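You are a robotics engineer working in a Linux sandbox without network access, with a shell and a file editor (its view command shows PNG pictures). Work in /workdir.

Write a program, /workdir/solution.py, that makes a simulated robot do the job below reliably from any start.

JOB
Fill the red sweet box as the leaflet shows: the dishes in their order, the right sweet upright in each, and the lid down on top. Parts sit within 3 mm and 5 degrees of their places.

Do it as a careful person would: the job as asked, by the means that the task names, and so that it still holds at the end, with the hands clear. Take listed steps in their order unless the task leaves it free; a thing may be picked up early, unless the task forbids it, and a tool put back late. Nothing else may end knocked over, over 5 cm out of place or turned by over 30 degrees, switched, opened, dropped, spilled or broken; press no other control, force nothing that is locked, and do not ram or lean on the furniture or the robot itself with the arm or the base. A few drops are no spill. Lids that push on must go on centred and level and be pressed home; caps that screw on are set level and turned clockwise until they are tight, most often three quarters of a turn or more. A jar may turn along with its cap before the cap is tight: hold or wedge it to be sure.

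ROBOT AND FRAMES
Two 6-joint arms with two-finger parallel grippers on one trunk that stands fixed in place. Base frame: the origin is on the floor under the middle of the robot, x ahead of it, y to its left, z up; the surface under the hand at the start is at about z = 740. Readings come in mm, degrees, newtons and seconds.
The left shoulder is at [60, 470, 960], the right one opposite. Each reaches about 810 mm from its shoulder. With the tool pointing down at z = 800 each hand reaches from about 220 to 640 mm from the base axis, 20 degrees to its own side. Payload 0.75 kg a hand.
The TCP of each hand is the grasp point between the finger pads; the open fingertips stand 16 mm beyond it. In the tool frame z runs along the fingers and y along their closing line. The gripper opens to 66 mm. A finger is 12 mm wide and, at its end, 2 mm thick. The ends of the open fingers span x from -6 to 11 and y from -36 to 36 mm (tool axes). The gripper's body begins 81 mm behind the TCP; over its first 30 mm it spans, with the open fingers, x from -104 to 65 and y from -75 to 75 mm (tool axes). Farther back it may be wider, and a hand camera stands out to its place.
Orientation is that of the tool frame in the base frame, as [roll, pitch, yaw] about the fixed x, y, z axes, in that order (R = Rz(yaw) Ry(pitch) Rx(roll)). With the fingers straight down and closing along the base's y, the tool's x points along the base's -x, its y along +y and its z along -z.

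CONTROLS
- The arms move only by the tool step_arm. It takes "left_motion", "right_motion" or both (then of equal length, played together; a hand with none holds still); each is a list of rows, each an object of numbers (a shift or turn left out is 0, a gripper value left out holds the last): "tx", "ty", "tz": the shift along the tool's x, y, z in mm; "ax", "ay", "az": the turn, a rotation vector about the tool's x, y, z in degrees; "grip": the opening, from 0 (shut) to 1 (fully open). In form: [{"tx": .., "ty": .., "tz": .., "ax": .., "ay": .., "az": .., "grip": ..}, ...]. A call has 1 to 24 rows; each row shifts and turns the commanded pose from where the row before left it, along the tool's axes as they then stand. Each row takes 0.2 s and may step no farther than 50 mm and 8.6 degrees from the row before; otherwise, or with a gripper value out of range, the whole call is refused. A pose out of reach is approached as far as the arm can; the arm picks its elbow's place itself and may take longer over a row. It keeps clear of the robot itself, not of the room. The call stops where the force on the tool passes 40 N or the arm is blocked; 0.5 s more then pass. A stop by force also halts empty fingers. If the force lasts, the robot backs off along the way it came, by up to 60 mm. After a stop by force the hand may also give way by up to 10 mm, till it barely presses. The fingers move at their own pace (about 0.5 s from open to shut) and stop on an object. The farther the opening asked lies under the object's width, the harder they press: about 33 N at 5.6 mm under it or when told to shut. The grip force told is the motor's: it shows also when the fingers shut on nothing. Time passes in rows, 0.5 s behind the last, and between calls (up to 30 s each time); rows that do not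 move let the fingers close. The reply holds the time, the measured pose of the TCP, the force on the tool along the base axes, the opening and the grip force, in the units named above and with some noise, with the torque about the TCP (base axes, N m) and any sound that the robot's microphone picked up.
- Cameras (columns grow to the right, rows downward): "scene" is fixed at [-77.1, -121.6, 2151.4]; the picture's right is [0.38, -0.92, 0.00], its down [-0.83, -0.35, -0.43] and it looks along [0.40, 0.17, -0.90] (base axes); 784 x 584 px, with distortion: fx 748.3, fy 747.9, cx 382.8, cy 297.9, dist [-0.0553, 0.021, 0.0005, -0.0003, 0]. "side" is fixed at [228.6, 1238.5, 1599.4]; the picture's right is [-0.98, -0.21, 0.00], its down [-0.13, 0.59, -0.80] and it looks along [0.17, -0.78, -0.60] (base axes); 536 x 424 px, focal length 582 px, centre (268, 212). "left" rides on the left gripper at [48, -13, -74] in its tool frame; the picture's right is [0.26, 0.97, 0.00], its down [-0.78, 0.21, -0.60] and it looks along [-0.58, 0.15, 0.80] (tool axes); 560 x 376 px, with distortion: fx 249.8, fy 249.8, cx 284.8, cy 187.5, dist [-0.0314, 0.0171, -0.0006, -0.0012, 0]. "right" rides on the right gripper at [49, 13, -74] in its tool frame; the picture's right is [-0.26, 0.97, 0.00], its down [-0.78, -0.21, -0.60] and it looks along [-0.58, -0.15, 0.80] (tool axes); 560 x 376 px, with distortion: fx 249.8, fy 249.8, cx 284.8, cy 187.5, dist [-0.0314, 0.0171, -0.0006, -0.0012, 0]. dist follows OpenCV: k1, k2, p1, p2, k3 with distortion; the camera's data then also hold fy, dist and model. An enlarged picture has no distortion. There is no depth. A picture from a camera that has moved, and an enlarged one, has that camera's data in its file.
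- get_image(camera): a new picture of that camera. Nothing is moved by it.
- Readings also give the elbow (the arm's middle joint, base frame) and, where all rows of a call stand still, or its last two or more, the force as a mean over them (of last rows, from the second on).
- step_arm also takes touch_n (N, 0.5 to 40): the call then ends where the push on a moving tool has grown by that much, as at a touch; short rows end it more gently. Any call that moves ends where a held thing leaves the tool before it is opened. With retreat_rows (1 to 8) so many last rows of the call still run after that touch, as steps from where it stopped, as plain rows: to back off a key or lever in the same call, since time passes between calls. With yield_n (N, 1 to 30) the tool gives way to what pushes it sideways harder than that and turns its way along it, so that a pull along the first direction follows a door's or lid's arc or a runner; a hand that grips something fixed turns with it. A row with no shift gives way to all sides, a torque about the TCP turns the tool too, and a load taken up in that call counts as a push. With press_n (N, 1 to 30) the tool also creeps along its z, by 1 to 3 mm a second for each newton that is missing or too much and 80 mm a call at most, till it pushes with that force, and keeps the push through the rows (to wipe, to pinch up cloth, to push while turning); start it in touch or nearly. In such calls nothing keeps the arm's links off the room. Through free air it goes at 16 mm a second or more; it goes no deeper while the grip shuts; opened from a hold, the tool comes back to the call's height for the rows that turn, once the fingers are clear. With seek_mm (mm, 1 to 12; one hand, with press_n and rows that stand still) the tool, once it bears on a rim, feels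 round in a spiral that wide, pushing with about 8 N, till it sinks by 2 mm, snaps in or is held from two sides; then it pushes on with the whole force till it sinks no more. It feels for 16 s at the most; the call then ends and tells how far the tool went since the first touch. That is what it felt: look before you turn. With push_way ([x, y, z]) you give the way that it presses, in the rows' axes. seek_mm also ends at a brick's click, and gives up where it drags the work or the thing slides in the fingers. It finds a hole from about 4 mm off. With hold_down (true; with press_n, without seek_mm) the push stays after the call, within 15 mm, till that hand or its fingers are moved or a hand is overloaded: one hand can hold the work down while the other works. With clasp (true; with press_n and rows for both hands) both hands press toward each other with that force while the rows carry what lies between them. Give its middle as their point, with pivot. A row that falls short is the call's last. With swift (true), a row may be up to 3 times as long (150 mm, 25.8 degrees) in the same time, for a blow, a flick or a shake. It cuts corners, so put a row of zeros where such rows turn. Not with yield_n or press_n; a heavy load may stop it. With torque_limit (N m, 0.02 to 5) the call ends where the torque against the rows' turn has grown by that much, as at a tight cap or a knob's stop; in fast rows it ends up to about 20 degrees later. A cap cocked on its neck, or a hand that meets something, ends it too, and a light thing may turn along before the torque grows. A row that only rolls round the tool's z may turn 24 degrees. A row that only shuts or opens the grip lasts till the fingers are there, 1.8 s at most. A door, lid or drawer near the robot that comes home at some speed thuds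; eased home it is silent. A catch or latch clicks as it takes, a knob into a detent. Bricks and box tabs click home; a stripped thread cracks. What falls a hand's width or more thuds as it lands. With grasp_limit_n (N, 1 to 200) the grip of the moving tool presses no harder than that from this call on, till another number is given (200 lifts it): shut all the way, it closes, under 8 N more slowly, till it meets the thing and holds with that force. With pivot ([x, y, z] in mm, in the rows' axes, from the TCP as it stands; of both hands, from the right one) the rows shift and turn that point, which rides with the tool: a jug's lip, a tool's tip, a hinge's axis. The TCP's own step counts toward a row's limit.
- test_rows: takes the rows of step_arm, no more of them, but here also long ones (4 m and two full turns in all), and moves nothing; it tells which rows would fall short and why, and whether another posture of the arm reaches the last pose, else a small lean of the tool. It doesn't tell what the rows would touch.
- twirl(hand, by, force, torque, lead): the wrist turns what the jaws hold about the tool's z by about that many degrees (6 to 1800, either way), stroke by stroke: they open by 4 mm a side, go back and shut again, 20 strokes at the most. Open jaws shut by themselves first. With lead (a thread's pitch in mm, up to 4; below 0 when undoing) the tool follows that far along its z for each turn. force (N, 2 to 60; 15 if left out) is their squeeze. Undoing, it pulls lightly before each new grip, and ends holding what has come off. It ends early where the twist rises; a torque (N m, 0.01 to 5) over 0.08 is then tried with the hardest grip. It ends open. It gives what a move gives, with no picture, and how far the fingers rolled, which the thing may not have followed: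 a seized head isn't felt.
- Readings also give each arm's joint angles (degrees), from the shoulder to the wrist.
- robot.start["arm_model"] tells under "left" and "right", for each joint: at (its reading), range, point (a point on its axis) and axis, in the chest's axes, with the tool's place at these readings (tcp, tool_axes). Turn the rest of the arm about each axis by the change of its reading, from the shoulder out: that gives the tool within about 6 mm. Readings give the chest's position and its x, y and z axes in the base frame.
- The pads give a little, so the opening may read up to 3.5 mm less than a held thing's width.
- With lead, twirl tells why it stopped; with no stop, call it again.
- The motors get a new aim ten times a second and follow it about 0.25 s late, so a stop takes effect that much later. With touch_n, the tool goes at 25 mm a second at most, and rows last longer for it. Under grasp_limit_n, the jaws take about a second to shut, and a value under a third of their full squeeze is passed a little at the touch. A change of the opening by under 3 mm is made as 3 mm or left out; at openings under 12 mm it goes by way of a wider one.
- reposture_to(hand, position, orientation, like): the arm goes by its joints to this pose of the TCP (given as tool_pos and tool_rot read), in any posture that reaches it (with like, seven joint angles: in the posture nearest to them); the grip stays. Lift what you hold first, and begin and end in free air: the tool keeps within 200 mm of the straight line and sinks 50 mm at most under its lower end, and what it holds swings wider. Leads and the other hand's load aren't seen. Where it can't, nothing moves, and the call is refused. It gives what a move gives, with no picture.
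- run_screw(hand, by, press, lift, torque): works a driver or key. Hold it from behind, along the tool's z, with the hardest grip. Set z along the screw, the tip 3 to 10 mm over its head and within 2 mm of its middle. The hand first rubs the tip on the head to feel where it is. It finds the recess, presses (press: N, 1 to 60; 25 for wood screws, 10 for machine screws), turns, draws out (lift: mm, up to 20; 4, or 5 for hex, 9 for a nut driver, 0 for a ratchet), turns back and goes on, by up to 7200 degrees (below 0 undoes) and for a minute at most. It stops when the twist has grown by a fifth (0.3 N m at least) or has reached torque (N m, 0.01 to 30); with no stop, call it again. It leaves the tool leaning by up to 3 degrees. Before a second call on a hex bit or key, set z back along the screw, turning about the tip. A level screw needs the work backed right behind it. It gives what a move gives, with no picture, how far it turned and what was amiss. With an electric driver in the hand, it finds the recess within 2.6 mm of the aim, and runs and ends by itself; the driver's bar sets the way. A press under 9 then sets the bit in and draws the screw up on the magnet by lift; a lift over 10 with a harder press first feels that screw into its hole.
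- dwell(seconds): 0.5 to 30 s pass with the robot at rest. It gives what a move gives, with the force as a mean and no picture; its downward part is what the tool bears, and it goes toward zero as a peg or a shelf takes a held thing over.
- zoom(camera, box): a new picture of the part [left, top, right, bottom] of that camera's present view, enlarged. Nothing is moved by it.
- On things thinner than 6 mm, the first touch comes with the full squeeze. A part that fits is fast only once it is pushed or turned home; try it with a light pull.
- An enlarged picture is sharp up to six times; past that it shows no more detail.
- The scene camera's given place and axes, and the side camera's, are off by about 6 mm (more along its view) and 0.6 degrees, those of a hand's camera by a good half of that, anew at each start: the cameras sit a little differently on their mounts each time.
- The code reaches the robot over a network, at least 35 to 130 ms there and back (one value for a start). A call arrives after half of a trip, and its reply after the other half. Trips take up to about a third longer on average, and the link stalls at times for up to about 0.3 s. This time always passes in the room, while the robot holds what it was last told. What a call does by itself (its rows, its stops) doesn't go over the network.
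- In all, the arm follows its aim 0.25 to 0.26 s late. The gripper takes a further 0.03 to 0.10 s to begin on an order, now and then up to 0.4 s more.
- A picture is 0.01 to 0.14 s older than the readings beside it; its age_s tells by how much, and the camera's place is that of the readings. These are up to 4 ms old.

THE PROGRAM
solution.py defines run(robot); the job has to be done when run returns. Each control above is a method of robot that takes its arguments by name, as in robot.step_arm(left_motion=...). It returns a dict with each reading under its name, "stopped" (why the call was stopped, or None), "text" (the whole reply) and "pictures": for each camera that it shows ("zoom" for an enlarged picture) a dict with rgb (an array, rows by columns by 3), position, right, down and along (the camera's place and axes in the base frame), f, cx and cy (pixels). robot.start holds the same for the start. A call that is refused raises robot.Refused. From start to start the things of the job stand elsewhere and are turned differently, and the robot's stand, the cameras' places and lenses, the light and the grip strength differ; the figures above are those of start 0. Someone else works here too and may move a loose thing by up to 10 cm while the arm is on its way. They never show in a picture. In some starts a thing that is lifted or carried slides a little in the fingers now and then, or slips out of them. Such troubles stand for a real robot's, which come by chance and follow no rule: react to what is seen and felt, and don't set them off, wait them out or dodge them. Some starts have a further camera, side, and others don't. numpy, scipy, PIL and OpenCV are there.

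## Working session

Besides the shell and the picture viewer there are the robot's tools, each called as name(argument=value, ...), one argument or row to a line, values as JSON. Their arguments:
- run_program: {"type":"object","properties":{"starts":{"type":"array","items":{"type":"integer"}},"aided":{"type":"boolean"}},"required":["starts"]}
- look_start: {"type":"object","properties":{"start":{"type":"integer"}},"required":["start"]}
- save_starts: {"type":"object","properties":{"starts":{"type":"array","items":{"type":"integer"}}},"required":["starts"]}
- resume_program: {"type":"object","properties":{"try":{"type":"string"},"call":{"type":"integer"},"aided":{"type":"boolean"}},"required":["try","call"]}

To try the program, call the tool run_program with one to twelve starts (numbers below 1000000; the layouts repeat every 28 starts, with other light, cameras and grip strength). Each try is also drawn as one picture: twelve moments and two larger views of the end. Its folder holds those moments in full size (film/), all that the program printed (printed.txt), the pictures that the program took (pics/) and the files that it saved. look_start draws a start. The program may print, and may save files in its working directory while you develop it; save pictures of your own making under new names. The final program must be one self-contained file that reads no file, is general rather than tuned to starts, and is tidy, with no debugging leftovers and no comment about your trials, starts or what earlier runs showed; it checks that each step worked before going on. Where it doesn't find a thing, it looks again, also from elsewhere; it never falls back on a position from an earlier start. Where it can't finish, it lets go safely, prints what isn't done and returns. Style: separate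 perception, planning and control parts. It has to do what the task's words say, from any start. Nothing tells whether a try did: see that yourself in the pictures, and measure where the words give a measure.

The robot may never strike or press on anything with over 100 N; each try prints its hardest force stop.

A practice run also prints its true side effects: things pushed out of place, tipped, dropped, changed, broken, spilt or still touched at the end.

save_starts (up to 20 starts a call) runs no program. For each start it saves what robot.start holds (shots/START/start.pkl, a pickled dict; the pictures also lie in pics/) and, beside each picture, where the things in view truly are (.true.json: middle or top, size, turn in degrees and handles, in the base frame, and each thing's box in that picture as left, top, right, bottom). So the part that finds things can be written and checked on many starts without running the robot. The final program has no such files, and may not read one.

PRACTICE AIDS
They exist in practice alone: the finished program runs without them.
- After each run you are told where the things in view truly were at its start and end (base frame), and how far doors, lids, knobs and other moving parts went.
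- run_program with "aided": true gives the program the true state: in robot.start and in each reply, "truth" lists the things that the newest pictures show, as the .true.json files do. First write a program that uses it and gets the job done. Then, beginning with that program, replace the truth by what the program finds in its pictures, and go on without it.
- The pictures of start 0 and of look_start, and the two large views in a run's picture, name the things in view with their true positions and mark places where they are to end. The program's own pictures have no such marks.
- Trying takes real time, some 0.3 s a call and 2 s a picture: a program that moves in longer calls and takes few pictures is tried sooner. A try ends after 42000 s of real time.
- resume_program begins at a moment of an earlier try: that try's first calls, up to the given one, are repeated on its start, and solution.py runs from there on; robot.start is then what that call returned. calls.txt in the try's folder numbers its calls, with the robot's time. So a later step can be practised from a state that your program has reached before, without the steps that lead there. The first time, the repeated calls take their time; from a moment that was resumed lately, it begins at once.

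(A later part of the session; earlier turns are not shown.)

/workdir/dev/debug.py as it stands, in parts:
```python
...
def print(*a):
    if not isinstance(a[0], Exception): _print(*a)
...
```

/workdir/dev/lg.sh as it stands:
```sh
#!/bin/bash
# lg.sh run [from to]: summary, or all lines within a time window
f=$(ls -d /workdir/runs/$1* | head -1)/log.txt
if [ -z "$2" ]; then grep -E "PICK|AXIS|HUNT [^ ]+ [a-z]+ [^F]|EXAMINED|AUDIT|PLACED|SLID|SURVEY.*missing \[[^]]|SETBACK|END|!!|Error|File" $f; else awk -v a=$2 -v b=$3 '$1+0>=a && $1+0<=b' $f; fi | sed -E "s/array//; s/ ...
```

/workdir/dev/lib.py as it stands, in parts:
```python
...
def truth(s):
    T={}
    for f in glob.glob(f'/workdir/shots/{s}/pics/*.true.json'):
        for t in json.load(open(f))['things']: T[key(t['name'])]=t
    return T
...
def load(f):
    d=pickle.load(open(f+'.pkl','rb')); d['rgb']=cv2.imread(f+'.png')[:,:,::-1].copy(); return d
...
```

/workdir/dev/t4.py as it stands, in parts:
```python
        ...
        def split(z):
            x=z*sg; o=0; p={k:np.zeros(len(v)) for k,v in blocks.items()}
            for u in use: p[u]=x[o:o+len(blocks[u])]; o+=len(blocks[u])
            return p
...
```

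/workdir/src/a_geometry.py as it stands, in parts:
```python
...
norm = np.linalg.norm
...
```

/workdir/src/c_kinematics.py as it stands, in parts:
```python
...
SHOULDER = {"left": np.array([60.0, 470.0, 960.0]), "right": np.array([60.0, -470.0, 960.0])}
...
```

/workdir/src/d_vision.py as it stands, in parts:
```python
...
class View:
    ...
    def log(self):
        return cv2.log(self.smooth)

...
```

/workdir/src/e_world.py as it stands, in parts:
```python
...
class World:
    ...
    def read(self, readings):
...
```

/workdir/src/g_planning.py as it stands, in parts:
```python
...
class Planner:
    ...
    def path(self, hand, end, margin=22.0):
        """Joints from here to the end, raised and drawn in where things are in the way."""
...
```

```bash
cd /workdir && cat src/f_eyes.py; cat dev/show.py dev/ed.py dev/t13.py
```

```text
# ======================================================================================
# Perception: colours, tracking known things and finding missing ones
# ======================================================================================

# Colours as differences from the table's wood: log red/green, log blue/green, log brightness.
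HUES = {"pink": (0.35, 0.25), "purple": (0.25, 0.75), "blue": (-0.6, 0.6), "green": (-0.6, -0.35),
        "yellow": (0.05, -0.9), "orange": (0.34, -0.7), "white": (-0.11, 0.2), "lid": (0.8, 0.05),
        "mooncake": (0.34, -0.62), "tea": (-0.38, -0.62), "taro": (0.24, 0.72), "foil": (1.35, 0.2),
        "sesame": (0.23, -0.47), "peach": (0.47, 0.35), "almond": (-0.06, 0.09)}
BRIGHTNESS = {"mooncake": -0.72, "tea": -0.55, "taro": -0.42, "foil": -1.1,
              "sesame": -0.38, "peach": -0.18, "almond": 0.1}
CREAM = np.array([-0.06, 0.05])
GLARE = np.array([-0.13, 0.24])
OVEREXPOSED = 230

SEARCH_ORDER = (  # names, the turns to try, the step in mm
    (("leaflet",), np.arange(-36, 37, 1.5), 4.0), (("lid",), range(0, 60, 3), 3.0),
    (("box",), range(0, 60, 3), 3.0), (("board",), range(-27, 28), 3.0),
    (FANS, range(0, 360, 5), 2.0), (("white",), range(0, 60, 6), 2.0), (SWEETS, (0,), 1.5))
LARGE_THINGS = ("leaflet", "lid", "box", "board")
GOOD_FIT = 0.34
SURE_FIT = 0.5


def tint(log_colours):
    red, green, blue = np.moveaxis(log_colours, -1, 0)
    return np.stack([red - green, blue - green, (red + green + blue) / 3], -1)


def kinship(name, colours):
    """From 0 to 1, how near colours are to a paler or deeper shade of the thing."""
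    hues, own = colours[..., :2] - CREAM, HUES[name] - CREAM
    depth = np.clip(hues @ own / (own @ own), 0.4, 1.5)
    misses = norm(hues - depth[..., None] * own, axis=-1) / (0.07 + 0.12 * depth * norm(own))
    return np.exp(-misses ** 2)


def patches(rows, columns):
    """The work area in slightly overlapping pieces."""
    xs, ys = np.linspace(*WORK_AREA[:2], rows + 1), np.linspace(*WORK_AREA[2:], columns + 1)
    return [np.r_[x, y] + (-6, 6, -6, 6)
            for y, x in itertools.product(itertools.pairwise(ys), itertools.pairwise(xs))]


class Shot:
    """One picture, read against what is known of the world."""

    def __init__(self, world, camera, view):
        self.world, self.view = world, view
        self.camera = camera + " camera"
        self.hand = camera if camera in HANDS else None
        self.scores = {}

    def seen(self, name):
        return self.scores.get(name, 0) > GOOD_FIT

    def proves(self, name):
        return self.seen(name) and self.is_convincing(name, self.world.place(name, self.camera), self.scores[name])

    def is_convincing(self, name, place, score):
        """Edges alone may mislead, since the box's ribs and the dishes have like outlines."""
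        spot = (self.world.place(self.camera) @ place)[:3, 3]
        if self.world.is_taken(name, spot):
            return False
        if self.world.is_last_resort(name, spot):
            return score > GOOD_FIT
        points = apply(place, SHAPES[name].surface)
        points = points[self.view.shows(points)]
        for faces in self.blockers(self.places() | {name: place}).values():
            points = points[~hidden(np.zeros(3), points, faces)]
        share = kinship(name, self.colours_at(points)).sum() / max(len(points), 10)
        return score > (0.39 if name in SWEETS else SURE_FIT) and share > (0.08 if name == "lid" else 0.22)

    def places(self):
        """The known things that may be in the picture, in the camera's frame."""
        to_camera = inverse(self.world.place(self.camera))
        places = {name: to_camera @ self.world.place(name) for name in self.world.things}
        return {name: place for name, place in places.items()
                if self.view.shows(apply(place, SHAPES[name].faces.mean(1)), -200).any()}

    def blockers(self, places):
        faces = {name: apply(place, SHAPES[name].faces) for name, place in places.items()}
        if self.hand:
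            faces[self.hand] = apply(self.world.place(self.hand, self.camera),
                                     Fingers(self.world.openings[self.hand], 1.8).faces)
        return faces

    def edges(self, name, place, blockers):
        others = [faces for other, faces in blockers.items() if other != name]
        return visible_edges(self.view, SHAPES[name], place, others)

    def spread(self, name, nudge=0.0):
        """The twists by which a thing may be off its expected place, if it was nudged that much."""
        slopes = self.world.relation(name, self.camera)[1]
        cov = 2 * slopes @ self.world.cov @ slopes.T + np.diag(np.repeat((0.7, 0.4), 3) ** 2)
        if nudge:
            freedom = slopes[:, self.world.spans[name]] @ self.world.freedom(name) * nudge
            cov += freedom @ freedom.T
        return square_root(cov)

    def take_in(self, name, fit, coarseness=1.0, gate=np.inf):
        """Hands a fit to the filter, with the errors that all its edges have in common."""
        place, slopes = self.world.relation(name, self.camera)
        points = apply(fit.place, fit.edges.middles)
        middle, size = points.mean(0), max(norm(points.std(0)), 3.0)
        across = coarseness * np.hypot(0.15, 0.25 * norm(middle) / self.view.f)
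        common = np.c_[np.diag(np.repeat((across, np.degrees(across / size)), 3)),
                       np.r_[middle * across / size, 0, 0, 0]]
        basis, rows = np.linalg.qr(fit.slopes)
        common = rows @ np.c_[carry_twist(middle, fit.place[:3, 3]) @ common, fit.rivals]
        misses = rows @ twist_between(place, fit.place) + basis.T @ fit.misses
        return self.world.update(rows @ slopes, misses, np.eye(6) + common @ common.T, gate)

    def study_fingers(self):
        shape, place = Fingers(self.world.openings[self.hand]), self.world.place(self.hand, self.camera)
        fit = Fit(self.view, visible_edges(self.view, shape, place), place, self.spread(self.hand))
        if fit.score > SURE_FIT:
            self.take_in(self.hand, fit)
        self.scores[self.hand] = fit.score

    def joint_edges(self, anchor, names, blockers):
        """The visible edges of several things, in the frame of one of them."""
        return Edges.joined([self.edges(name, self.world.place(name, self.camera), blockers)
                             .moved(self.world.place(name, anchor)) for name in names])

    def align(self):
        """Finds the camera's place from all things at once, where it is still unsure."""
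        places = self.places()
        blockers = self.blockers(places)
        counts = {name: len(self.edges(name, place, blockers)) for name, place in places.items()
                  if self.world.parents[name] not in HANDS}
        if sum(counts.values()) < 40:
            return
        anchor = max(counts, key=counts.get)
        edges, spread = self.joint_edges(anchor, counts, blockers), self.spread(anchor)
        if pixel_spread(self.view, edges, places[anchor], spread) > 10:
            fit = Fit(self.view, edges, places[anchor], spread)
            if fit.score > GOOD_FIT:
                self.take_in(anchor, fit, coarseness=8.0)

    def track(self, name, blockers, keenly):
        """Finds a thing where it is expected, or else close by."""
        shape, place = SHAPES[name], self.world.place(name, self.camera)
        dishes = [dish for dish in self.world.children(name) if dish in DISHES and self.world.is_firm(dish)]
        edges = self.joint_edges(name, [name] + dishes, blockers)
        if len(edges) < (8 if name in SWEETS else 14):
            return
        if np.median(apply(place, edges.middles)[:, 2]) > (1.6 if self.hand else 3.0) * self.view.f:
            return
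        fit = Fit(self.view, edges, place, self.spread(name), shape.roughness)
        if fit.score < SURE_FIT and (keenly or len(edges) > 0.5 * len(shape.edges(inverse(place)[:3, 3]))):
            moved = Fit(self.view, edges, place, self.spread(name, 4), shape.roughness)
            if moved.score > max(fit.score, GOOD_FIT) + 0.1:
                fit = moved
                self.world.nudge(name, 4)
        self.scores[name] = fit.score
        coarseness = 1.0 if name in DISHES + ("box", "lid") else 2.0
        if self.seen(name) and not self.take_in(name, fit, coarseness, gate=30) and fit.score > SURE_FIT:
            self.world.nudge(name, 1.5)
            if self.hand:
                self.world.loosen(self.hand, DRIFT)
            self.take_in(name, fit, coarseness, gate=60)

    def study(self, *focus, alone=False):
        """Refines the places of the known things, and of the camera with them."""
        if self.hand and not alone:
            self.align()
        places = self.places()
        blockers = self.blockers(places)
        for name in sorted(places, key=lambda n: (n != "box", n in SWEETS, n in ("board", "leaflet"),
                                                  norm(places[n][:3, 3]) / SHAPES[n].radius)):
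            if (name in focus or not alone) and self.world.parents[name] in (None, "box", self.hand):
                self.track(name, blockers, name in focus)
        return self

    def axis_merits(self, name, axes):
        """How well a sweet matches the picture with its axis along each of these directions."""
        blockers, to_camera = self.blockers(self.places()), inverse(self.world.place(self.camera))
        places = [to_camera @ pose(self.world.place(name)[:3, 3], leaning(axis)) for axis in axes]
        merits = self.colour_merits if name in BALLS else self.edge_merits
        return np.array(list(merits(name, places, blockers)))

    def edge_merits(self, name, places, blockers):
        spread = np.diag((1.5, 1.5, 2, 1, 1, 1))
        for place in places:
            edges = self.edges(name, place, blockers)
            score = Fit(self.view, edges, place, spread, Sweet.roughness).score if len(edges) > 8 else 0.4
            yield (score - 0.4) * len(edges)

    def colour_merits(self, name, places, blockers):
        """Compares where the sweet's colour shows, in a plane across the view, with where it should."""
        plane = pose(places[0][:3, 3], leaning(unit(places[0][:3, 3])))
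        points = apply(plane, np.mgrid[-50:50, -50:50, 0:1].T.reshape(-1, 3) / 2)
        shown = self.view.shows(points)
        for other, faces in blockers.items():
            if other == self.hand or other in DISHES:
                shown &= ~hidden(np.zeros(3), points, faces)
        hues = self.colours_at(points)[:, :2]
        own = norm(hues - HUES[name], axis=1) < norm(hues - CREAM, axis=1)
        signs = np.float32([own & shown, ~own & shown]).T.reshape(100, 100, 2)
        for place in places:
            place, shares = inverse(plane) @ place, np.full((84, 84), 0.05, np.float32)
            for skin, share in SHAPES[name].zones[::1 if place[2, 2] < 0 else -1]:
                outline = cv2.convexHull(np.int32((apply(place, skin)[:, :2] * 1.97 + 42) * 16))
                cv2.fillConvexPoly(shares, outline, share, shift=4)
            odds = np.log(np.dstack([shares / 0.05, (1 - shares) / 0.95]))
            yield 0.04 * cv2.matchTemplate(signs, odds, cv2.TM_CCORR).max()

    def colours_at(self, points):
        return tint(np.log(self.view.values_at(self.view.smooth, points))) - self.wood

    def wood(self):
        """The table's colour in this picture, or else in the camera's last one that showed it."""
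        spots = table_spots(8).reshape(-1, 3)
        points = apply(inverse(self.world.place(self.camera)), spots)
        bare = self.view.shows(points) & (self.world.beyond_table(spots) < -8)
        for name in self.world.things:
            bare &= self.world.beyond_outline(name, spots) > 12
        for faces in self.blockers({}).values():
            bare &= self.view.values_at(self.view.rgb, points).max(1) < OVEREXPOSED
            bare[bare] = ~hidden(np.zeros(3), points[bare], faces)
        if bare.sum() > (400 if self.hand else 20):
            colours = tint(np.log(self.view.values_at(self.view.smooth, points[bare])))
            self.world.woods[self.camera] = np.median(colours, axis=0)
        return self.world.woods.get(self.camera, self.world.woods["scene camera"])

    def table_outline(self):
        """An octagon round the large stretches of wood, with one side along its near edge."""
        spots = table_spots(3)
        points = apply(inverse(self.world.place(self.camera)), spots.reshape(-1, 3))
        wooden = (np.abs(self.colours_at(points)) < (0.045, 0.065, 0.25)).all(1) & self.view.shows(points)
        wooden = cv2.morphologyEx(np.uint8(wooden).reshape(spots.shape[:2]), cv2.MORPH_OPEN, np.ones((5, 5)))
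        _, labels, stats, _ = cv2.connectedComponentsWithStats(wooden)
        areas = np.r_[0, stats[1:, cv2.CC_STAT_AREA]]
        spots = spots[areas[labels] > 0.15 * areas.max()]
        angles = min(np.arange(150, 210, 0.5), key=lambda a: ((spots - spots.mean(0)) @ heading(a)).max())
        angles += np.arange(0, 360, 45)
        return Outline(angles, [(spots @ heading(angle)).max() for angle in angles])

    def colour_map(self, name):
        return cv2.GaussianBlur(kinship(name, tint(self.view.log) - self.wood), (0, 0), 1.5)

    def grazing_planes(self, name, guess):
        """Planes through the camera that graze the patch of a thing's colour near a guess."""
        view, camera = self.view, self.world.place(self.camera)
        middle = apply(inverse(camera), guess[:3, 3])
        patch = patch_near(self.colour_map(name) > 0.3, view.pixels(middle), 80 * view.f / norm(middle))
        if len(patch) < 200:
            return []
        ways = np.array([heading(angle) for angle in range(0, 360, 15)])
        rays = np.c_[(patch - view.centre) / view.f, np.ones(len(patch))]
        rays = rays[(rays @ ways.T).argmax(0)]
        beside = (rays + ways * 0.01) * middle[2]
        clear = view.shows(beside) & ~hidden(np.zeros(3), beside, self.blockers({})[self.hand])
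        normals = unit(np.cross(np.cross(UP, ways), rays))[clear] @ camera[:3, :3].T
        return list(np.c_[normals, normals @ camera[:3, 3]])

    def hunt(self, name, guess):
        """Looks far round a guess for a thing that may lean a little, and notes it there if that
        matches better than the place that it had."""
        world, shape, camera = self.world, SHAPES[name], self.world.place(self.camera)
        turns = np.array((12, 12, 16)) * (name not in SWEETS) * min(1, 80 / shape.radius)
        spread = both_axes(camera[:3, :3].T) * np.r_[22, 22, 9, turns]
        colours = self.colour_map(name)
        best = GOOD_FIT + 0.3, None
        for seed in range(8):
            fit, share = self.fit_by_colour(name, inverse(camera) @ guess, spread, colours, seed)
            if fit and fit.score > max(GOOD_FIT, self.scores.get(name, 0) + 0.08) and fit.score + share > best[0]:
                if apply(camera @ fit.place, shape.surface)[:, 2].min() > TABLE_Z - 7:
                    best = fit.score + share, camera @ fit.place
        if best[1] is not None:
            world.perch(name, best[1], np.r_[3, 3, 5, turns / 4])
        return best[1] is not None

    def fit_by_colour(self, name, place, spread, colours, seed):
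        """One try at finding a thing: its fit, and the share of it that has its colour."""
        shape, fingers = SHAPES[name], self.blockers({})
        for scope in (1.0, 0.25, 0.0):
            edges, points = self.edges(name, place, fingers), shape.surface
            for faces in (apply(place, shape.faces), *fingers.values()):
                points = points[~hidden(np.zeros(3), apply(place, points), faces)]
            if min(len(edges), len(points)) < 14:
                return None, 0.0
            if scope:
                place = search_place(self.view, edges, place, spread * scope, (points, colours), seed)
        fit = Fit(self.view, edges, place, spread / 8, shape.roughness)
        return fit, self.view.values_at(colours, apply(fit.place, points)).mean()

    def likeness(self, names, place):
        """For each of these names, from 0 to 1, how well the colours at this place suit it."""
        shape = SHAPES[names[0]]
        patch = circle(10).corners(z=4) if names[0] in SWEETS else shape.outline.corners(3, shape.top)
        colours = tint(self.view.colours_within(apply(place, patch))) - self.wood
        if len(colours) < 20:
            return [0.0] * len(names)
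        if names[0] in SWEETS:
            known = np.array([(*HUES[name], BRIGHTNESS[name]) for name in names])
            slack = (0.04, 0.06, 0.2) + np.abs(known) * (0.15, 0.15, 0.0)
            return 1 / (1 + (((colours.mean(0) - known) / slack) ** 2).sum(1) / 6)
        hues = colours[:, :2]
        glare = np.clip(hues @ GLARE / (GLARE @ GLARE), 0, 1)
        vivid = norm(hues - np.outer(glare, GLARE), axis=1) > 0.15
        if names[0] in FANS:
            votes = (hues[vivid] @ unit([HUES[name] for name in FANS]).T).argmax(1)
            return [np.sum(votes == FANS.index(name)) / max(len(votes), 0.15 * len(hues))
                    for name in names]
        if names[0] == "white":
            return [min(1.0, 1.3 * np.mean(~vivid & (glare > 0.2)))]
        if names[0] == "board":
            around = norm(self.colours_at(apply(place, shape.rim * (1.5, 1.05, 1)))[:, :2], axis=1)
            return [(np.mean(~vivid & (glare > 0.2) & (colours[:, 2] > 0.13)) * np.mean(around < 0.09)) ** 1.5]
        return [1.0]

    def is_vacant(self, name, place):
        """Whether a missing thing could lie here, with the known things where they are."""
        world, spot = self.world, place[:3, 3]
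        if world.beyond_table(spot) > 30 and name not in world.elusive or world.is_mirage(name, spot):
            return False
        holders = ("board", "box") + DISHES * (name in SWEETS) + SWEETS * (name not in SWEETS)
        return all(world.beyond_outline(other, spot) > 8 for other in world.obstacles(*holders))

    def sightings(self, names, yaws, step, area):
        """Looks for things of one kind in an area: gives merit, name and pose of each match."""
        camera = self.world.place(self.camera)
        blockers = self.blockers(self.places())
        spread = both_axes(camera[:3, :3].T) * (step, step, 2, 0.5, 0.5, 2)
        spots = sweep_table(self.view, camera, SHAPES[names[0]], list(yaws), step, area)
        spots = (spot for spot in spots if any(self.is_vacant(name, spot) for name in names))
        for spot in itertools.islice(spots, 40 if "board" in names else 12):
            for name, likeness in zip(names, self.likeness(names, inverse(camera) @ spot)):
                parent, place = self.world.resting(name, spot)
                place = inverse(camera) @ place
                edges = self.edges(name, place, blockers) if likeness > 0.3 else ()
                if len(edges) >= (10 if name in SWEETS else 30):
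                    fit = Fit(self.view, edges, place, spread, SHAPES[name].roughness)
                    wary = parent and name in STEPS
                    if self.is_convincing(name, fit.place, fit.score) if wary else fit.score > GOOD_FIT:
                        yield fit.score * likeness, name, camera @ fit.place


class Eyes:
    def __init__(self, robot, world):
        self.robot, self.world = robot, world
        self.lenses = {}
        for camera in ("scene",) + HANDS:
            view = View(robot.get_image(camera=camera)["pictures"][camera])
            self.lenses[camera] = view
            if camera in HANDS:
                mount = inverse(told_tool_pose(robot.start, camera)) @ view.told_pose
                world.put(camera + " camera", camera, mount, (5, 4, 7, 0.4, 0.4, 0.4))
            else:
                world.put("scene camera", None, view.told_pose, (7, 7, 14, 0.6, 0.6, 0.6))

    def shoot(self, camera, points=None):
        """A picture, enlarged round these points (base frame) if any are given."""
        if points is not None:
            lens = self.lenses[camera]
            pixels = lens.pixels(apply(inverse(self.world.place(camera + " camera")), points))
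            low, high = np.clip((pixels.min(0), pixels.max(0)), 0, lens.size)
            size = lens.size * max(*((high - low) / lens.size), 1 / 6)
            if size[0] < 0.9 * lens.size[0]:
                low = np.clip((low + high - size) / 2, 0, lens.size - size)
                reply = self.robot.zoom(camera=camera, box=[int(v) for v in (*low, *(low + size))])
                return Shot(self.world, camera, View(reply["pictures"]["zoom"]))
        return Shot(self.world, camera, View(self.robot.get_image(camera=camera)["pictures"][camera]))

    def look(self, camera, *focus):
        return self.shoot(camera).study(*focus)

    def look_closely(self, camera, name, margin=15.0):
        """Studies a picture that is enlarged round the thing."""
        shape = SHAPES[name]
        corners = np.vstack([shape.outline.corners(-margin, z) for z in (-shape.waist, shape.top)])
        return self.shoot(camera, apply(self.world.place(name), corners)).study(name)

    def look_at_fingers(self, hand):
        self.shoot(hand).study_fingers()
        tips = list(itertools.product((-14, 16), (-46, 46), (-10, 20)))
        self.shoot(hand, apply(self.world.place(hand), tips)).study_fingers()

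    def discover(self, wanted, shots):
        """Adds those of the wanted things that show in the shots, each given with its area."""
        for group, yaws, step in SEARCH_ORDER:
            names = [name for name in group if name in wanted and name not in self.world.things]
            if not names:
                continue
            found = [(*sighting, shot) for shot, area in shots
                     for sighting in shot.sightings(names, yaws, step, area)]
            for _, name, place, shot in sorted(found, key=lambda sighting: -sighting[0]):
                if name not in self.world.things and shot.is_vacant(name, place):
                    self.world.settle(name, place, 25.0)
                    if not shot.study(name, alone=True).seen(name):
                        self.world.forget(name)
                    elif name in STEPS and (name in self.world.elusive or not shot.proves(name)):
                        self.world.doubted.add(name)

    def review(self, wanted, shots):
        """Drops those of the wanted things that have gone, and looks for all that are missing."""
        for shot, _ in shots:
            shot.study()
        for name in wanted:
            scores = [shot.scores[name] for shot, _ in shots if name in shot.scores]
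            if scores and max(scores) < GOOD_FIT and name in self.world.children(None):
                self.world.forget(name)
        self.discover(wanted, shots)

    def all_in_place(self):
        """Whether the scene camera shows all that stands on the table where it was."""
        shot = self.look("scene")
        doubtful = [name for name in self.world.children(None) if name == "box" or not shot.seen(name)]
        return all(self.look_closely("scene", name, 50).scores.get(name, 1) > GOOD_FIT for name in doubtful)

    def survey(self, wanted):
        """Goes over the table with the scene camera: as a whole, then enlarged piece by piece."""
        whole = self.shoot("scene")
        if not self.world.things:
            self.world.table = whole.table_outline()
        self.review([name for name in wanted if name in LARGE_THINGS], [(whole, WORK_AREA)])
        tiles = []
        for x0, x1, y0, y1 in patches(3, 5):
            corners = itertools.product((x0 - 50, x1 + 50), (y0 - 50, y1 + 50), [TABLE_Z + 15])
            tiles.append((self.shoot("scene", list(corners)), (x0, x1, y0, y1)))
        self.review([name for name in wanted if name not in LARGE_THINGS], tiles)
# usage: show.py run cols scale n1 n2 ... [raw]
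from lib import *
a=sys.argv[1:]; raw='raw' in a; a=[x for x in a if x!='raw']
ims=[]
for n in a[3:]:
    run=a[0]
    if '/' in n: run,n=a[0]+'_start'+n.split('/')[0],n.split('/')[1]
    s=shot_of(run,n); im=canvas(s.view,float(a[2])) if raw else overlay(s,s.meta.get('after'),scale=float(a[2]))
    cv2.putText(im,'p'+n,(4,14),0,.5,(0,255,0),1); ims.append(im)
c=int(a[1]); h=max(i.shape[0] for i in ims); w=max(i.shape[1] for i in ims)
M=np.zeros((h*-(-len(ims)//c),w*c,3),np.uint8)
for i,im in enumerate(ims): M[i//c*h:i//c*h+im.shape[0],i%c*w:i%c*w+im.shape[1]]=im
cv2.imwrite('/workdir/dev/m1.png',M)
import glob
def sub(mod,a,b,n=1):
    f=glob.glob(f'/workdir/src/{mod}_*.py')[0]; s=open(f).read()
    assert s.count(a)==n,(mod,a[:60],s.count(a)); open(f,'w').write(s.replace(a,b))
def between(mod,a,b,new):
    f=glob.glob(f'/workdir/src/{mod}_*.py')[0]; s=open(f).read()
    assert s.count(a)==1,(mod,a[:60],s.count(a)); i=s.index(a); j=s.index(b,i+1) if b else len(s); open(f,'w').write(s[:i]+new+s[j:])
from lib import *
import os
def world_for(s):
    W=World(); st=start(s); W.read(st); T=truth(s)
    f=f'/workdir/dev/fix{s}.pkl'
    if not os.path.exists(f):
        v=View(st['pictures']['scene']); W.put("scene camera", None, v.told_pose, (7, 7, 14, 0.6, 0.6, 0.6)); E=Eyes.__new__(Eyes); E.world=W
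        E.discover(LARGE_THINGS,[(Shot(W,'scene',v),WORK_AREA)]); d=np.r_[np.array(T["box"]["centre"][:2])-W.place("box")[:2,3],0] if "box" in W.things else 0
        pickle.dump({k:shifted(W.place(k),d) for k in ('board','leaflet') if k in W.things},open(f,'wb'))
    F=pickle.load(open(f,'rb'))
    if 'board' not in F:
        if s<28: return world_for(s+28)
        F['board']=pose((350,-140,740))
    for k,p in F.items(): W.put(k,None,p,[1]*6)
    c=apply(F['board'],rectangle(-75,630,-400,800).corners()); W.table=Outline(range(0,360,2),[(c@heading(a)).max() for a in range(0,360,2)])
    for k,t in T.items():
        if k!='board': W.put(k,None,W.resting(k,SHAPES[k].standing(*t['centre'][:2],t['yaw']))[1],[1]*6)
    return W
def goals(W):
    B=W.place('box'); first=min(range(6),key=lambda k:abs(wrap(yaw_of(B)+90-60*k-120))); G={'white':pose(UP*BOX_FLOOR)}
    for i,c in enumerate(FANS): G[c]=slot_pose(first+i)
    for s,d in DISH_OF.items(): G[s]=shifted(G[d],UP*(DISH_FLOOR+SHAPES[s].waist))
    G['lid']=pose(UP*BOX_FLANGE); return {k:Goal('box',g) for k,g in G.items()}
if __name__=='__main__':
  for s in map(int,sys.argv[1:]):
    W=world_for(s); J=Job.__new__(Job); J.world=W; P=J.planner=Planner(W); t0=time.time(); line=f"{s} D={[int(norm((W.place('box')[:3,3]-SHOULDER[h])[:2])) for h in HANDS]} "
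    def slide(m,sh):
        global line
        W.nodes['box'].local=shifted(W.place('box'),sh); line+=f"[{m.name}{m.cost:.0f} {norm(sh):.0f}>{norm((W.place('box')[:3,3]-SHOULDER['left'])[:2]):.0f}] "
    J.slide_box=slide
    for k,g in goals(W).items():
        if k not in W.things: line+=k+'? '; W.put(k,*g,[1]*6); continue
        part=k[:3]+':'
        for i in range(5):
            if k!='lid': J.draw_box()
            m=J.choose_move(k)
            if m.hand is None: part+='XXX'; W.put(k,*g,[1]*6); break
            c,j,d=P.place_costs(m.hand,m.name,m.goal,m.grip)
            part+=(f'<{m.name}>' if m.name!=k else '')+f"{m.hand[0].upper()}{int(round(np.degrees(np.arcsin(m.grip[2,0]))))}"+(f"({m.cost:.0f})" if m.cost>(4 if m.goal.parent else 8) else '')+(f"d{d[c.argmin()]:.0f}" if d[c.argmin()]>4 else ''); W.put(m.name,*m.goal,[1]*6)
            if m.goal.parent: break
        if '(' in part or 'X' in part or '<' in part: line+=part+' '
    print(line,round(time.time()-t0),flush=True)
```

```bash
cd /workdir && for s in 30 32 36 41 44; do echo == $s; dev/lg.sh 020_start$s | grep -n "INJECTED" | tail -1; dev/lg.sh 020_start$s | tac | sed '/INJECTED/q' | tac | head -12 | cut -c1-170; done
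```

```text
== 30
60:1065.6 c755 SETBACK INJECTED DROP
1065.6 c755 SETBACK INJECTED DROP
1107.1 c794 SETBACK peach is not where it was
1531.6 c1203 END real 1609 cpu 276
== 32
72:1218.3 c902 SETBACK INJECTED DROP
1218.3 c902 SETBACK INJECTED DROP
1228.3 c923 SURVEY p468 missing [peach]
1237.8 c925 HUNT p469 peach [484.4, 40.7, 748.9], 0, 35 TRUE [486, 41, 752] 134 18.0
1248.4 c931 HUNT p473 peach [483.5, 39.6, 747.8], 0, 35 TRUE [486, 41, 752] 134 18.0
1261.9 c941 SETBACK peach is not where it was
1268.5 c958 SURVEY p496 missing [peach]
1329.2 c999 SETBACK peach is not where it was
1333.4 c1018 SURVEY p537 missing [peach]
1343.6 c1020 HUNT p538 peach [484.2, 41.7, 750.6], 0, 35 TRUE [486, 41, 752] 134 18.0
1354.0 c1026 HUNT p542 peach [483.3, 39.4, 747. ], 0, 35 TRUE [486, 41, 752] 134 18.0
1366.9 c1036 SETBACK peach is not where it was
1512.3 c1201 SURVEY p685 missing [peach]
== 36
52: 919.0 c625 SETBACK INJECTED DROP
 919.0 c625 SETBACK INJECTED DROP
 927.7 c646 SURVEY p310 missing [peach]
 939.4 c648 HUNT p311 peach [614.6, 368.6, 770.4], 0, 16 TRUE [539, 152, 752] 135 1.0
 961.1 c664 SETBACK peach is not where it was
 968.2 c682 SURVEY p338 missing [peach]
1028.3 c719 SETBACK peach is nowhere to be seen
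1033.8 c738 SURVEY p374 missing [peach]
1045.9 c740 HUNT p375 peach [608.4, 340.5, 759.9], 0, 16 TRUE [539, 152, 752] 135 1.0
1066.5 c756 SETBACK peach is not where it was
1073.7 c774 SURVEY p402 missing [peach]
1133.5 c811 SETBACK peach is nowhere to be seen
1139.0 c830 SURVEY p438 missing [peach]
== 41
53: 877.5 c680 SETBACK INJECTED DROP
 877.5 c680 SETBACK INJECTED DROP
 900.2 c706 HUNT p351 foil [404.9, 117.5, 766.7], 0, 0 TRUE [338, 159, 754] 118 32.0
 916.3 c719 SETBACK foil is not where it was
 928.6 c740 HUNT p379 foil [405.6, 118.2, 767.3], 0, 0 TRUE [338, 159, 754] 118 32.0
 949.8 c756 SETBACK foil is not where it was
 967.7 c780 HUNT p411 foil [404.6, 117.4, 765.5], 0, 0 TRUE [338, 159, 754] 118 32.0
 984.8 c793 SETBACK foil is not where it was
1000.5 c814 HUNT p439 foil [404.5, 116.2, 771.8], 0, 0 TRUE [338, 159, 754] 118 32.0
1021.5 c830 SETBACK foil is not where it was
1037.0 c851 HUNT p469 foil [404.2, 116.2, 771.4], 0, 0 TRUE [338, 159, 754] 118 32.0
1057.0 c867 SETBACK foil is not where it was
1071.7 c888 HUNT p499 foil [404. , 116.3, 770.5], 0, 0 TRUE [338, 159, 754] 118 32.0
== 44
11: 253.3 c195 SETBACK INJECTED DROP
 253.3 c195 SETBACK INJECTED DROP
 260.3 c217 SURVEY p122 missing [pink]
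 286.8 c223 HUNT p125 pink [583.8, 30.9, 758.7], 5, -90 TRUE [650, 131, 766] 149 -53.0
 330.2 c251 SETBACK pink is not where it was
 337.8 c268 SURVEY p160 missing [pink]
 406.8 c301 HUNT p177 pink [483.2, -38.9, 765.3], 16, 152 TRUE [650, 131, 766] 149 -53.0
 417.9 c308 SETBACK pink is not where it was
 425.3 c328 SURVEY p201 missing [pink]
 497.2 c358 SETBACK pink is not where it was
 504.9 c375 SURVEY p235 missing [pink]
 584.8 c415 SETBACK pink is not where it was
 592.0 c435 SURVEY p276 missing [pink]
```

```bash
cd /workdir && sed -n '1,340p' src/b_parts.py
```

```text
# ======================================================================================
# The parts of the kit and the leaflet's recipe
# ======================================================================================

TABLE_Z = 740.0
FANS = ("green", "yellow", "pink", "purple", "orange", "blue")  # clockwise from above
DISHES = ("white",) + FANS
DISH_OF = {"mooncake": "white", "taro": "yellow", "tea": "pink", "sesame": "blue",
           "foil": "green", "peach": "purple", "almond": "orange"}
SWEETS = tuple(DISH_OF)
STEPS = DISHES + SWEETS + ("lid",)
BALLS = ("sesame", "foil", "peach")

SLOT_RADIUS = 62.4
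BOX_FLOOR = 5.0
BOX_FLANGE = 8.8
DISH_FLOOR = 3.7
DISH_WALL = 3.2
BOARD_TOP = 6.0
KNOB_RADIUS = 12.0
KNOB_MIDDLE = 49.0
PINCH = np.array([3.2, 0.0, 14.0])  # where the fingers meet first, in the tool frame

# An edge shows in outline only (o) or always (=); it may be brighter outside (+) or inside (-, ~).
MARKS = {"o": (0, 0.0), "=": (1, 0.0), "+": (1, 0.75), "-": (1, -0.75), "~": (1, -0.35)}


class Outline:
    """A convex polygon, given by the directions and distances of its sides."""

    def __init__(self, directions, distances):
        self.normals = np.array([heading(a) for a in directions])
        self.distances = np.zeros(len(self.normals)) + distances

    def corners(self, inset=0.0, z=0.0):
        n, d = self.normals[:, :2], self.distances - inset
        return np.array([[*np.linalg.solve([n[i - 1], n[i]], [d[i - 1], d[i]]), z]
                         for i in range(len(n))])

    def sides(self, points):
        return points @ self.normals.T - self.distances

    def distance(self, points):
        return self.sides(points).max(-1)


def hexagon(apothem):
    return Outline(range(30, 360, 60), apothem)


def circle(radius):
    return Outline(range(0, 360, 30), radius)


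def rectangle(x0, x1, y0, y1):
    return Outline((0, 90, 180, 270), (x1, y1, -x0, -y0))


class Edges:
    """Short straight pieces of edge. The sign tells how surely the side to a piece's right,
    seen from above, is the brighter (above zero) or the darker one."""

    def __init__(self, ends, signs=0.0):
        self.ends = np.reshape(ends, (-1, 2, 3))
        self.signs = np.zeros(len(self.ends)) + signs
        self.middles = self.ends.mean(1)

    @classmethod
    def joined(cls, parts):
        return cls(np.vstack([part.ends for part in parts]), np.hstack([part.signs for part in parts]))

    def __len__(self):
        return len(self.ends)

    def __getitem__(self, choice):
        return Edges(self.ends[choice], self.signs[choice])

    def moved(self, place):
        return Edges(apply(place, self.ends), self.signs)


class Shape:
    """Faces that hide things, edge pieces that show in pictures, prisms that are in the way."""

    symmetry = 360.0  # the turn that leaves it the same; 0 for round things
    waist = 0.0       # height of its origin over its base
    lean = 0.0        # how it stands on the table
    piece = 9.0       # length of its edge pieces
    fewest = 1        # how many of them even a short edge has
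    roughness = 0.45  # how far its true edges stray from them

    def __init__(self):
        self.faces = np.zeros((0, 3, 3))
        self.pieces = np.zeros((0, 4, 3))  # the two ends, the normals of the two faces
        self.marks = np.zeros((0, 2))      # whether it always shows, its sign
        self.prisms = []                   # outline, top, thickness of the wall

    @property
    def outline(self):
        return self.prisms[0][0]

    @property
    def top(self):
        return self.prisms[0][1]

    def radius(self):
        return norm(self.outline.corners(), axis=1).max()

    def rim(self):
        """Points round its base."""
        corners = self.outline.corners(z=-self.waist)
        shares = np.arange(0, 1, min(1, 20 / self.radius))[:, None, None]
        return (corners * shares + np.roll(corners, 1, 0) * (1 - shares)).reshape(-1, 3)

    def surface(self):
        """Points strewn evenly over its faces."""
        random = np.random.default_rng(0)
        areas = norm(np.cross(*np.diff(self.faces, axis=1).swapaxes(0, 1)), axis=1)
        faces = random.choice(self.faces, 300, p=areas / areas.sum())
        return np.einsum("nk,nkj->nj", random.dirichlet((1, 1, 1), len(faces)), faces)

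    def add_edge(self, a, b, normals, mark):
        points = np.linspace(a, b, 1 + max(self.fewest, round(norm(b - a) / self.piece)))
        self.pieces = np.r_[self.pieces, [(*ends, *normals) for ends in itertools.pairwise(points)]]
        self.marks = np.r_[self.marks, [MARKS[mark]] * (len(points) - 1)]

    def add_bands(self, rings, marks, closed=True, capped=True, corners=False):
        """Joins rings of points by faces; each ring has a mark, or a dot if it never shows."""
        rings = np.array(rings, float)
        count = rings.shape[1]
        sides = range(count if closed else count - 1)
        normals = np.zeros((len(rings) + 1, count, 3))
        normals[0], normals[-1] = -UP, UP if capped else -UP
        faces = []
        for j, i in itertools.product(range(len(rings) - 1), sides):
            (a, b), (d, c) = rings[j:j + 2, [i, (i + 1) % count]]
            normals[j + 1, i] = unit(np.cross(c - a, d - b))
            faces += [(a, b, c), (a, c, d)]
        if capped:
            faces += [rings[j, [0, i, i + 1]] for j in (0, -1) for i in range(1, count - 1)]
        self.faces = np.r_[self.faces, faces]
        for (j, mark), i in itertools.product(enumerate(marks), sides):
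            if mark != ".":
                self.add_edge(*rings[j, [i, (i + 1) % count]], normals[j:j + 2, i], mark)
        for i in sides if corners else ():
            self.add_edge(*rings[-2:, i], normals[-2, [i - 1, i]], "o")

    def edges(self, eye):
        """The edge pieces that face the eye."""
        one, other = np.einsum("nkj,nj->kn", self.pieces[:, 2:], eye - self.pieces[:, 0]) > 0
        return Edges(self.pieces[:, :2], self.marks[:, 1])[(one != other) | (one & (self.marks[:, 0] > 0))]

    def distance(self, points):
        """Distance of points from the shape, below zero inside it."""
        result = np.inf
        for outline, top, wall in self.prisms:
            side = outline.distance(points)
            up = np.maximum(points[..., 2] - top, -self.waist - points[..., 2])
            side = np.maximum(side, -side - wall)
            outside = np.hypot(np.maximum(side, 0), np.maximum(up, 0))
            result = np.minimum(result, outside + np.minimum(np.maximum(side, up), 0))
        return result

    def standing(self, x, y, yaw=0.0):
        return pose((x, y, TABLE_Z + self.waist), about(2, yaw) @ about(1, -self.lean))


class Box(Shape):
    symmetry = 60.0

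    def __init__(self):
        super().__init__()
        profile = ((101, 0), (101.2, BOX_FLANGE), (96.3, BOX_FLANGE), (96.3, 15), (95.2, 16),
                   (93, 16), (92.1, 15), (92.3, 4.5))
        self.add_bands([hexagon(a).corners(z=z) for a, z in profile], "o=.=o+++")
        hub, rim = hexagon(31).corners(), hexagon(93).corners()
        rib = ((1.6, 4.5), (1.6, 8.45), (0, 11), (-1.6, 8.45), (-1.6, 4.5))
        for i in range(6):
            for ends in (np.array([hub[i - 1], hub[i]]), np.array([hub[i], rim[i]])):
                across = unit(np.cross(ends[1] - ends[0], UP))
                self.add_bands([ends + across * w + UP * z for w, z in rib], ".-o+.", False, False)
        self.prisms = [(hexagon(96.5), 16, 4.2), (hexagon(101), BOX_FLANGE, 8),
                       (hexagon(101), BOX_FLOOR, np.inf)]


class Dish(Shape):
    def __init__(self, outline, symmetry):
        super().__init__()
        self.symmetry = symmetry
        profile = ((1.5, 0), (0.2, 1.5), (0, 25.2), (DISH_WALL, 25.2), (3.0, 5.6), (4.85, 3.4))
        self.add_bands([outline.corners(inset, z) for inset, z in profile], "..~+==")
        self.prisms = [(outline, 25.6, DISH_WALL), (outline, DISH_FLOOR, np.inf)]


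class Lid(Shape):
    symmetry = 60.0

    def __init__(self):
        super().__init__()
        profile = ((101, 0), (101, 35.6), (99, 37.9), (81.3, 37.9), (78, 37.9), (78, 35.9))
        self.add_bands([hexagon(a).corners(z=z) for a, z in profile], "ooo==.", capped=False)
        spoke = ((1.85, 35.9), (1.85, 37.4), (-1.85, 37.4), (-1.85, 35.9))
        for angle in range(0, 360, 60):
            ends, across = np.outer((20, 86), heading(angle)), heading(angle - 90)
            self.add_bands([ends + across * w + UP * z for w, z in spoke], "oooo", False, False)
        self.add_bands([circle(r).corners(z=z) for r, z in ((16, 36), (KNOB_RADIUS, 60))], "..")
        self.prisms = [(hexagon(101), 37.9, np.inf), (circle(KNOB_RADIUS), KNOB_MIDDLE + KNOB_RADIUS, np.inf)]


class Sheet(Shape):
    piece = 20.0
    fewest = 8

    def __init__(self, outline, top, lean=0.0):
        super().__init__()
        self.lean = lean
        self.add_bands([outline.corners(z=z) for z in (0, top)], "o=")
        self.prisms = [(outline, top, np.inf)]


class Sweet(Shape):
    """A round sweet; its origin lies at the height where it is gripped."""

    symmetry = 0.0
    roughness = 0.7
    OUTLINE_PIECES = 24

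    def __init__(self, profile, waist):
        super().__init__()
        self.waist, self.foot = waist, profile[0][0]
        self.width = 2 * max(r for r, _ in profile)
        self.shoulder = max(z for r, z in profile if r > 0.45 * self.width) - waist  # its side is steep up to here
        self.skin = np.array([heading(a) * r + UP * (z - waist)
                              for r, z in profile for a in range(0, 360, 10)])
        self.add_bands([circle(r).corners(1.2, z - waist) for r, z in profile], "." * len(profile))
        self.prisms = [(circle(self.width / 2), profile[-1][1] - waist, np.inf)]

    def lying(self, position, rotation):
        return pose((*position[:2], TABLE_Z - (self.skin @ rotation[2]).min()), rotation)

    def edges(self, eye):
        along = unit(-eye)
        right = unit(np.cross(along, (0.31, 0.95, 0.0)))
        rays = self.skin - eye
        flat = rays @ np.c_[right, np.cross(along, right)] / (rays @ along)[:, None]
        hull = cv2.convexHull((flat * norm(eye)).astype(np.float32), returnPoints=False)[:, 0]
        hull = np.r_[hull, hull[0]]
        run = np.r_[0, np.cumsum(norm(np.diff(flat[hull], axis=0), axis=1))]
        marks = np.linspace(0, run[-1], self.OUTLINE_PIECES + 1)
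        points = np.array([np.interp(marks, run, c) for c in self.skin[hull].T]).T
        return Edges.joined([Edges(np.stack([points[:-1], points[1:]], 1)), super().edges(eye)])


class Cake(Sweet):
    """A drum with two rings moulded into its top."""

    def __init__(self, radius, height):
        profile = ((radius - 0.3, 0), (radius, height - 2.2), (0.72 * radius, height - 0.8))
        super().__init__(profile, height / 2)
        for share, count in ((0.71, 10), (0.31, 6)):
            ring = [heading(a) * share * radius + UP * self.top for a in np.linspace(0, 360, count + 1)]
            for a, b in itertools.pairwise(ring):
                self.add_edge(a, b, (UP, UP), "=")


class Ball(Sweet):
    """A dome, whose own colour covers one share of it below a border and another above."""

    def __init__(self, profile, waist, border, shares):
        super().__init__(profile, waist)
        heights = self.skin[:, 2] + waist - border
        self.zones = list(zip((self.skin[heights < 0.1], self.skin[heights > -0.1]), shares))


class Fingers(Shape):
    """The two fingers in the tool frame, drawn fatter by a margin."""

    SECTIONS = ((-27, 30, 3, 24, -66), (-27, 30, 3, 24, -50),
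                (-13, 14.8, 2.45, 13.5, -16), (-1.8, 8.3, -0.4, 1.4, 16))
    HULL = ((-27, 30, 3, 39, -50), SECTIONS[-1])

    def __init__(self, opening, margin=0.0):
        super().__init__()
        for side in (-1, 1):
            rings = []
            for x0, x1, y0, y1, z in self.SECTIONS + margin * np.array([-1, 1, -1, 1, 1]):
                y0, y1 = side * (opening / 2 + y0), side * (opening / 2 + y1)
                rings.append([(x0, y0, z), (x1, y0, z), (x1, y1, z), (x0, y1, z)][::side])
            self.add_bands(rings, "...o", corners=True)


FAN_DISH = Dish(Outline((90, 210, 270, 330), (29.1, 28.95, 29.1, 28.95)), 360.0)
SHAPES = {
    "box": Box(),
    "lid": Lid(),
    "board": Sheet(rectangle(-27.5, 27.5, -230, 230), BOARD_TOP),
    "leaflet": Sheet(rectangle(3, 300, -210, 210), 1.0, lean=58.0),
    "white": Dish(hexagon(28.95), 60.0),
    **{colour: FAN_DISH for colour in FANS},
    "mooncake": Cake(16.6, 19),
    "taro": Cake(15.6, 18),
    "tea": Cake(15.7, 18),
    "almond": Cake(15.7, 17),
    "sesame": Ball([(np.sqrt(225 - (z - 11.3) ** 2), z) for z in (0, 3, 6, 9, 13, 17, 20, 23, 25, 26)],
                   11.3, 6.0, (0.97, 0.72)),
    "foil": Ball(((13.2, 0), (14.6, 1.8), (14.5, 11.8), (10, 17.5), (2, 20)), 9.0, 1.8, (0.6, 0.6)),
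    "peach": Ball(((12, 0), (16, 9.4), (14.6, 15.6), (9.4, 21.8), (1.5, 28)), 10.5, 9.4, (0.05, 0.95)),
}
WORK_AREA = (170.0, 890.0, -660.0, 800.0)


def table_spots(step):
    """A grid of points over the work area."""
    x0, x1, y0, y1 = WORK_AREA
    return np.mgrid[x0:x1:step, y0:y1:step, TABLE_Z:TABLE_Z + 1].T[0]


def slot_pose(slot):
    """Where a fan dish sits in the box; the slots count clockwise."""
    angle = 90 - 60 * slot
    return pose(heading(angle) * SLOT_RADIUS + UP * BOX_FLOOR, about(2, angle - 90))


def resting_sweet(sweet, position, board):
    """How a sweet rests there: on the table, on the board or leaning on the board's edge."""
    sides = SHAPES["board"].outline.sides(apply(inverse(board), position))
    beyond = sides.max()
    if beyond < 1.5 or beyond > sweet.foot + 0.5:
        return shifted(sweet.standing(*position[:2]), UP * BOARD_TOP * (beyond < 1.5))
    outward = board[:3, :3] @ SHAPES["board"].outline.normals[sides.argmax()]
    tilt = 0.0
    for _ in range(5):
        tilt = np.arctan2(BOARD_TOP, beyond - sweet.waist * np.sin(tilt) + sweet.foot * np.cos(tilt))
    height = TABLE_Z + sweet.foot * np.sin(tilt) + sweet.waist * np.cos(tilt)
    return pose((*position[:2], height), turn(np.degrees(tilt) * np.cross(UP, outward)))
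```

```bash
cd /workdir && ls runs/020_start38 | grep -v "^p[0-9]" ; cat > dev/t51.py <<'E'
from lib import *
import os
for r in sorted(glob.glob('/workdir/runs/0[12]*')):
    fs=sorted(glob.glob(r+'/p[0-9]*.pkl'))
    if len(fs)<30: continue
    prev={}; out=[]
    picked=set()
    L=open(r+'/log.txt').read().split('\n')
    tp={}
    for l in L:
        w=l.split()
        if len(w)>3 and w[2] in('PICK',): tp.setdefault(w[3],float(w[0]))
        if len(w)>3 and w[2] in('SLIDE',): tp.setdefault('box',float(w[0]))
    for f in fs[::2]:
        try: d=pickle.load(open(f,'rb'))
        except Exception: continue
        t=d['read']['t']
        for k,v in d.get('truth',{}).items():
            c=np.array(v['centre'])
            if k in prev and norm(c-prev[k])>8 and abs(c[2]-prev[k][2])<7 and t<tp.get(k,1e9)+9:
                out.append(f"{k}@{t:.0f} {prev[k][:2]}->{c[:2]} |{norm((c-prev[k])[:2]):.0f}| span {min(norm((prev[k]-s)[:2]) for s in SHOULDER.values()):.0f}->{min(norm((c-s)[:2]) for s in SHOULDER.values()):.0f}")
            prev[k]=c
    if out: print(os.path.basename(r),'; '.join(out[:3]))
E
cd dev && python t51.py
```

```text
calls.txt
film
film.png
log.txt
moves.pkl
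pics
printed.txt
solution.py
011_start12 pink@224 [427. 417.]->[455. 467.] |57| span 371->395
012_start2 white@217 [346. 203.]->[345. 225.] |22| span 391->376; mooncake@217 [ 372. -179.]->[ 404. -139.] |51| span 427->477; tea@217 [ 374. -261.]->[ 396. -255.] |23| span 377->399
014_start31 tea@299 [354. -10.]->[337. -11.] |17| span 546->536; foil@299 [396.  60.]->[374.  59.] |22| span 530->517; peach@299 [362. -64.]->[349. -64.] |13| span 506->498
014_start35 orange@382 [469. 330.]->[381. 317.] |89| span 432->356
014_start42 foil@117 [353. 151.]->[363. 116.] |36| span 433->466
015_start11 foil@455 [364.  55.]->[357.  60.] |9| span 514->506
016_start2 blue@396 [446. 489.]->[390. 522.] |65| span 386->334
016_start9 green@130 [621. 314.]->[634. 341.] |30| span 582->588
017_start10 tea@592 [338. 212.]->[377. 295.] |92| span 379->362
017_start13 pink@222 [484. 442.]->[535. 385.] |76| span 425->483
017_start15 green@116 [618. 248.]->[695. 197.] |92| span 601->691
017_start18 box@87 [516.  48.]->[567.  39.] |52| span 621->665
018_start11 yellow@96 [408. 233.]->[417. 238.] |10| span 421->426; yellow@100 [417. 238.]->[459. 261.] |48| span 426->450; foil@406 [363.  55.]->[356.  60.] |9| span 514->506
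018_start3 white@101 [379. 190.]->[363. 165.] |30| span 424->430
018_start7 white@85 [397. 194.]->[371. 209.] |30| span 436->406; box@295 [462. 219.]->[567. 136.] |134| span 474->607; blue@295 [401. 209.]->[355. 465.] |260| span 429->295
019_start19 taro@515 [ 475. -467.]->[ 430. -433.] |56| span 415->372
019_start35 green@113 [606. 407.]->[565. 446.] |57| span 550->506
019_start7 taro@495 [ 634. -370.]->[ 707. -430.] |94| span 583->648
020_start32 box@208 [478. 184.]->[525.  29.] |162| span 506->641; pink@208 [541. 181.]->[535. 405.] |224| span 561->479; blue@208 [416. 186.]->[351. 381.] |206| span 455->304
020_start36 blue@314 [490. 297.]->[348. 435.] |198| span 463->290; mooncake@314 [549. 317.]->[ 446. -207.] |534| span 512->467; tea@314 [608. 337.]->[387.   0.] |403| span 564->573
020_start38 lid@975 [ 662. -146.]->[ 744. -150.] |82| span 684->755
```

```bash
cd /workdir/dev && cat > t52.py <<'E'
from lib import *
for s in range(20):
    T=truth(s); sp={k:min(norm((np.array(t['centre'])-x)[:2]) for x in SHOULDER.values()) for k,t in T.items() if k!='board'}
    print(s, ' '.join(f"{k}{v:.0f}{T[k]['centre'][:2]}" for k,v in sorted(sp.items(),key=lambda a:-a[1]) if v>610 or k=='lid').replace(', ',','))
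E
python t52.py
```

```text
0 mooncake719[657.0,-70.0] lid586[599.0,-239.0]
1 purple689[734.0,327.0] box660[531.0,8.0] green640[638.0,195.0] lid488[543.0,-398.0]
2 purple691[751.0,467.0] box611[523.0,72.0] lid539[528.0,-203.0]
3 green671[720.0,347.0] box630[576.0,109.0] lid601[612.0,-232.0]
4 purple711[743.0,273.0] tea675[651.0,-143.0] box641[525.0,29.0] lid476[525.0,-367.0]
5 mooncake655[576.0,67.0] lid604[538.0,-100.0]
6 purple672[727.0,385.0] box664[542.0,13.0] green654[684.0,274.0] lid494[502.0,-249.0]
7 purple619[676.0,533.0] lid616[594.0,-162.0]
8 box662[594.0,79.0] lid634[643.0,-221.0]
9 box632[553.0,75.0] lid566[582.0,-252.0]
10 lid684[662.0,-146.0]
11 green668[709.0,312.0] box648[514.0,-8.0] purple639[698.0,441.0] lid450[469.0,-282.0]
12 box614[506.0,48.0] lid571[582.0,-239.0]
13 lid580[577.0,-207.0]
14 lid594[547.0,-130.0]
15 purple695[743.0,341.0] box636[492.0,3.0] lid451[473.0,-288.0]
16 purple675[725.0,356.0] box646[525.0,22.0] lid531[556.0,-280.0]
17 purple705[754.0,347.0] box645[531.0,-30.0] green631[635.0,209.0] lid453[485.0,-314.0]
18 box621[516.0,48.0] lid573[574.0,-217.0]
19 purple615[666.0,368.0] lid543[536.0,-209.0]
```

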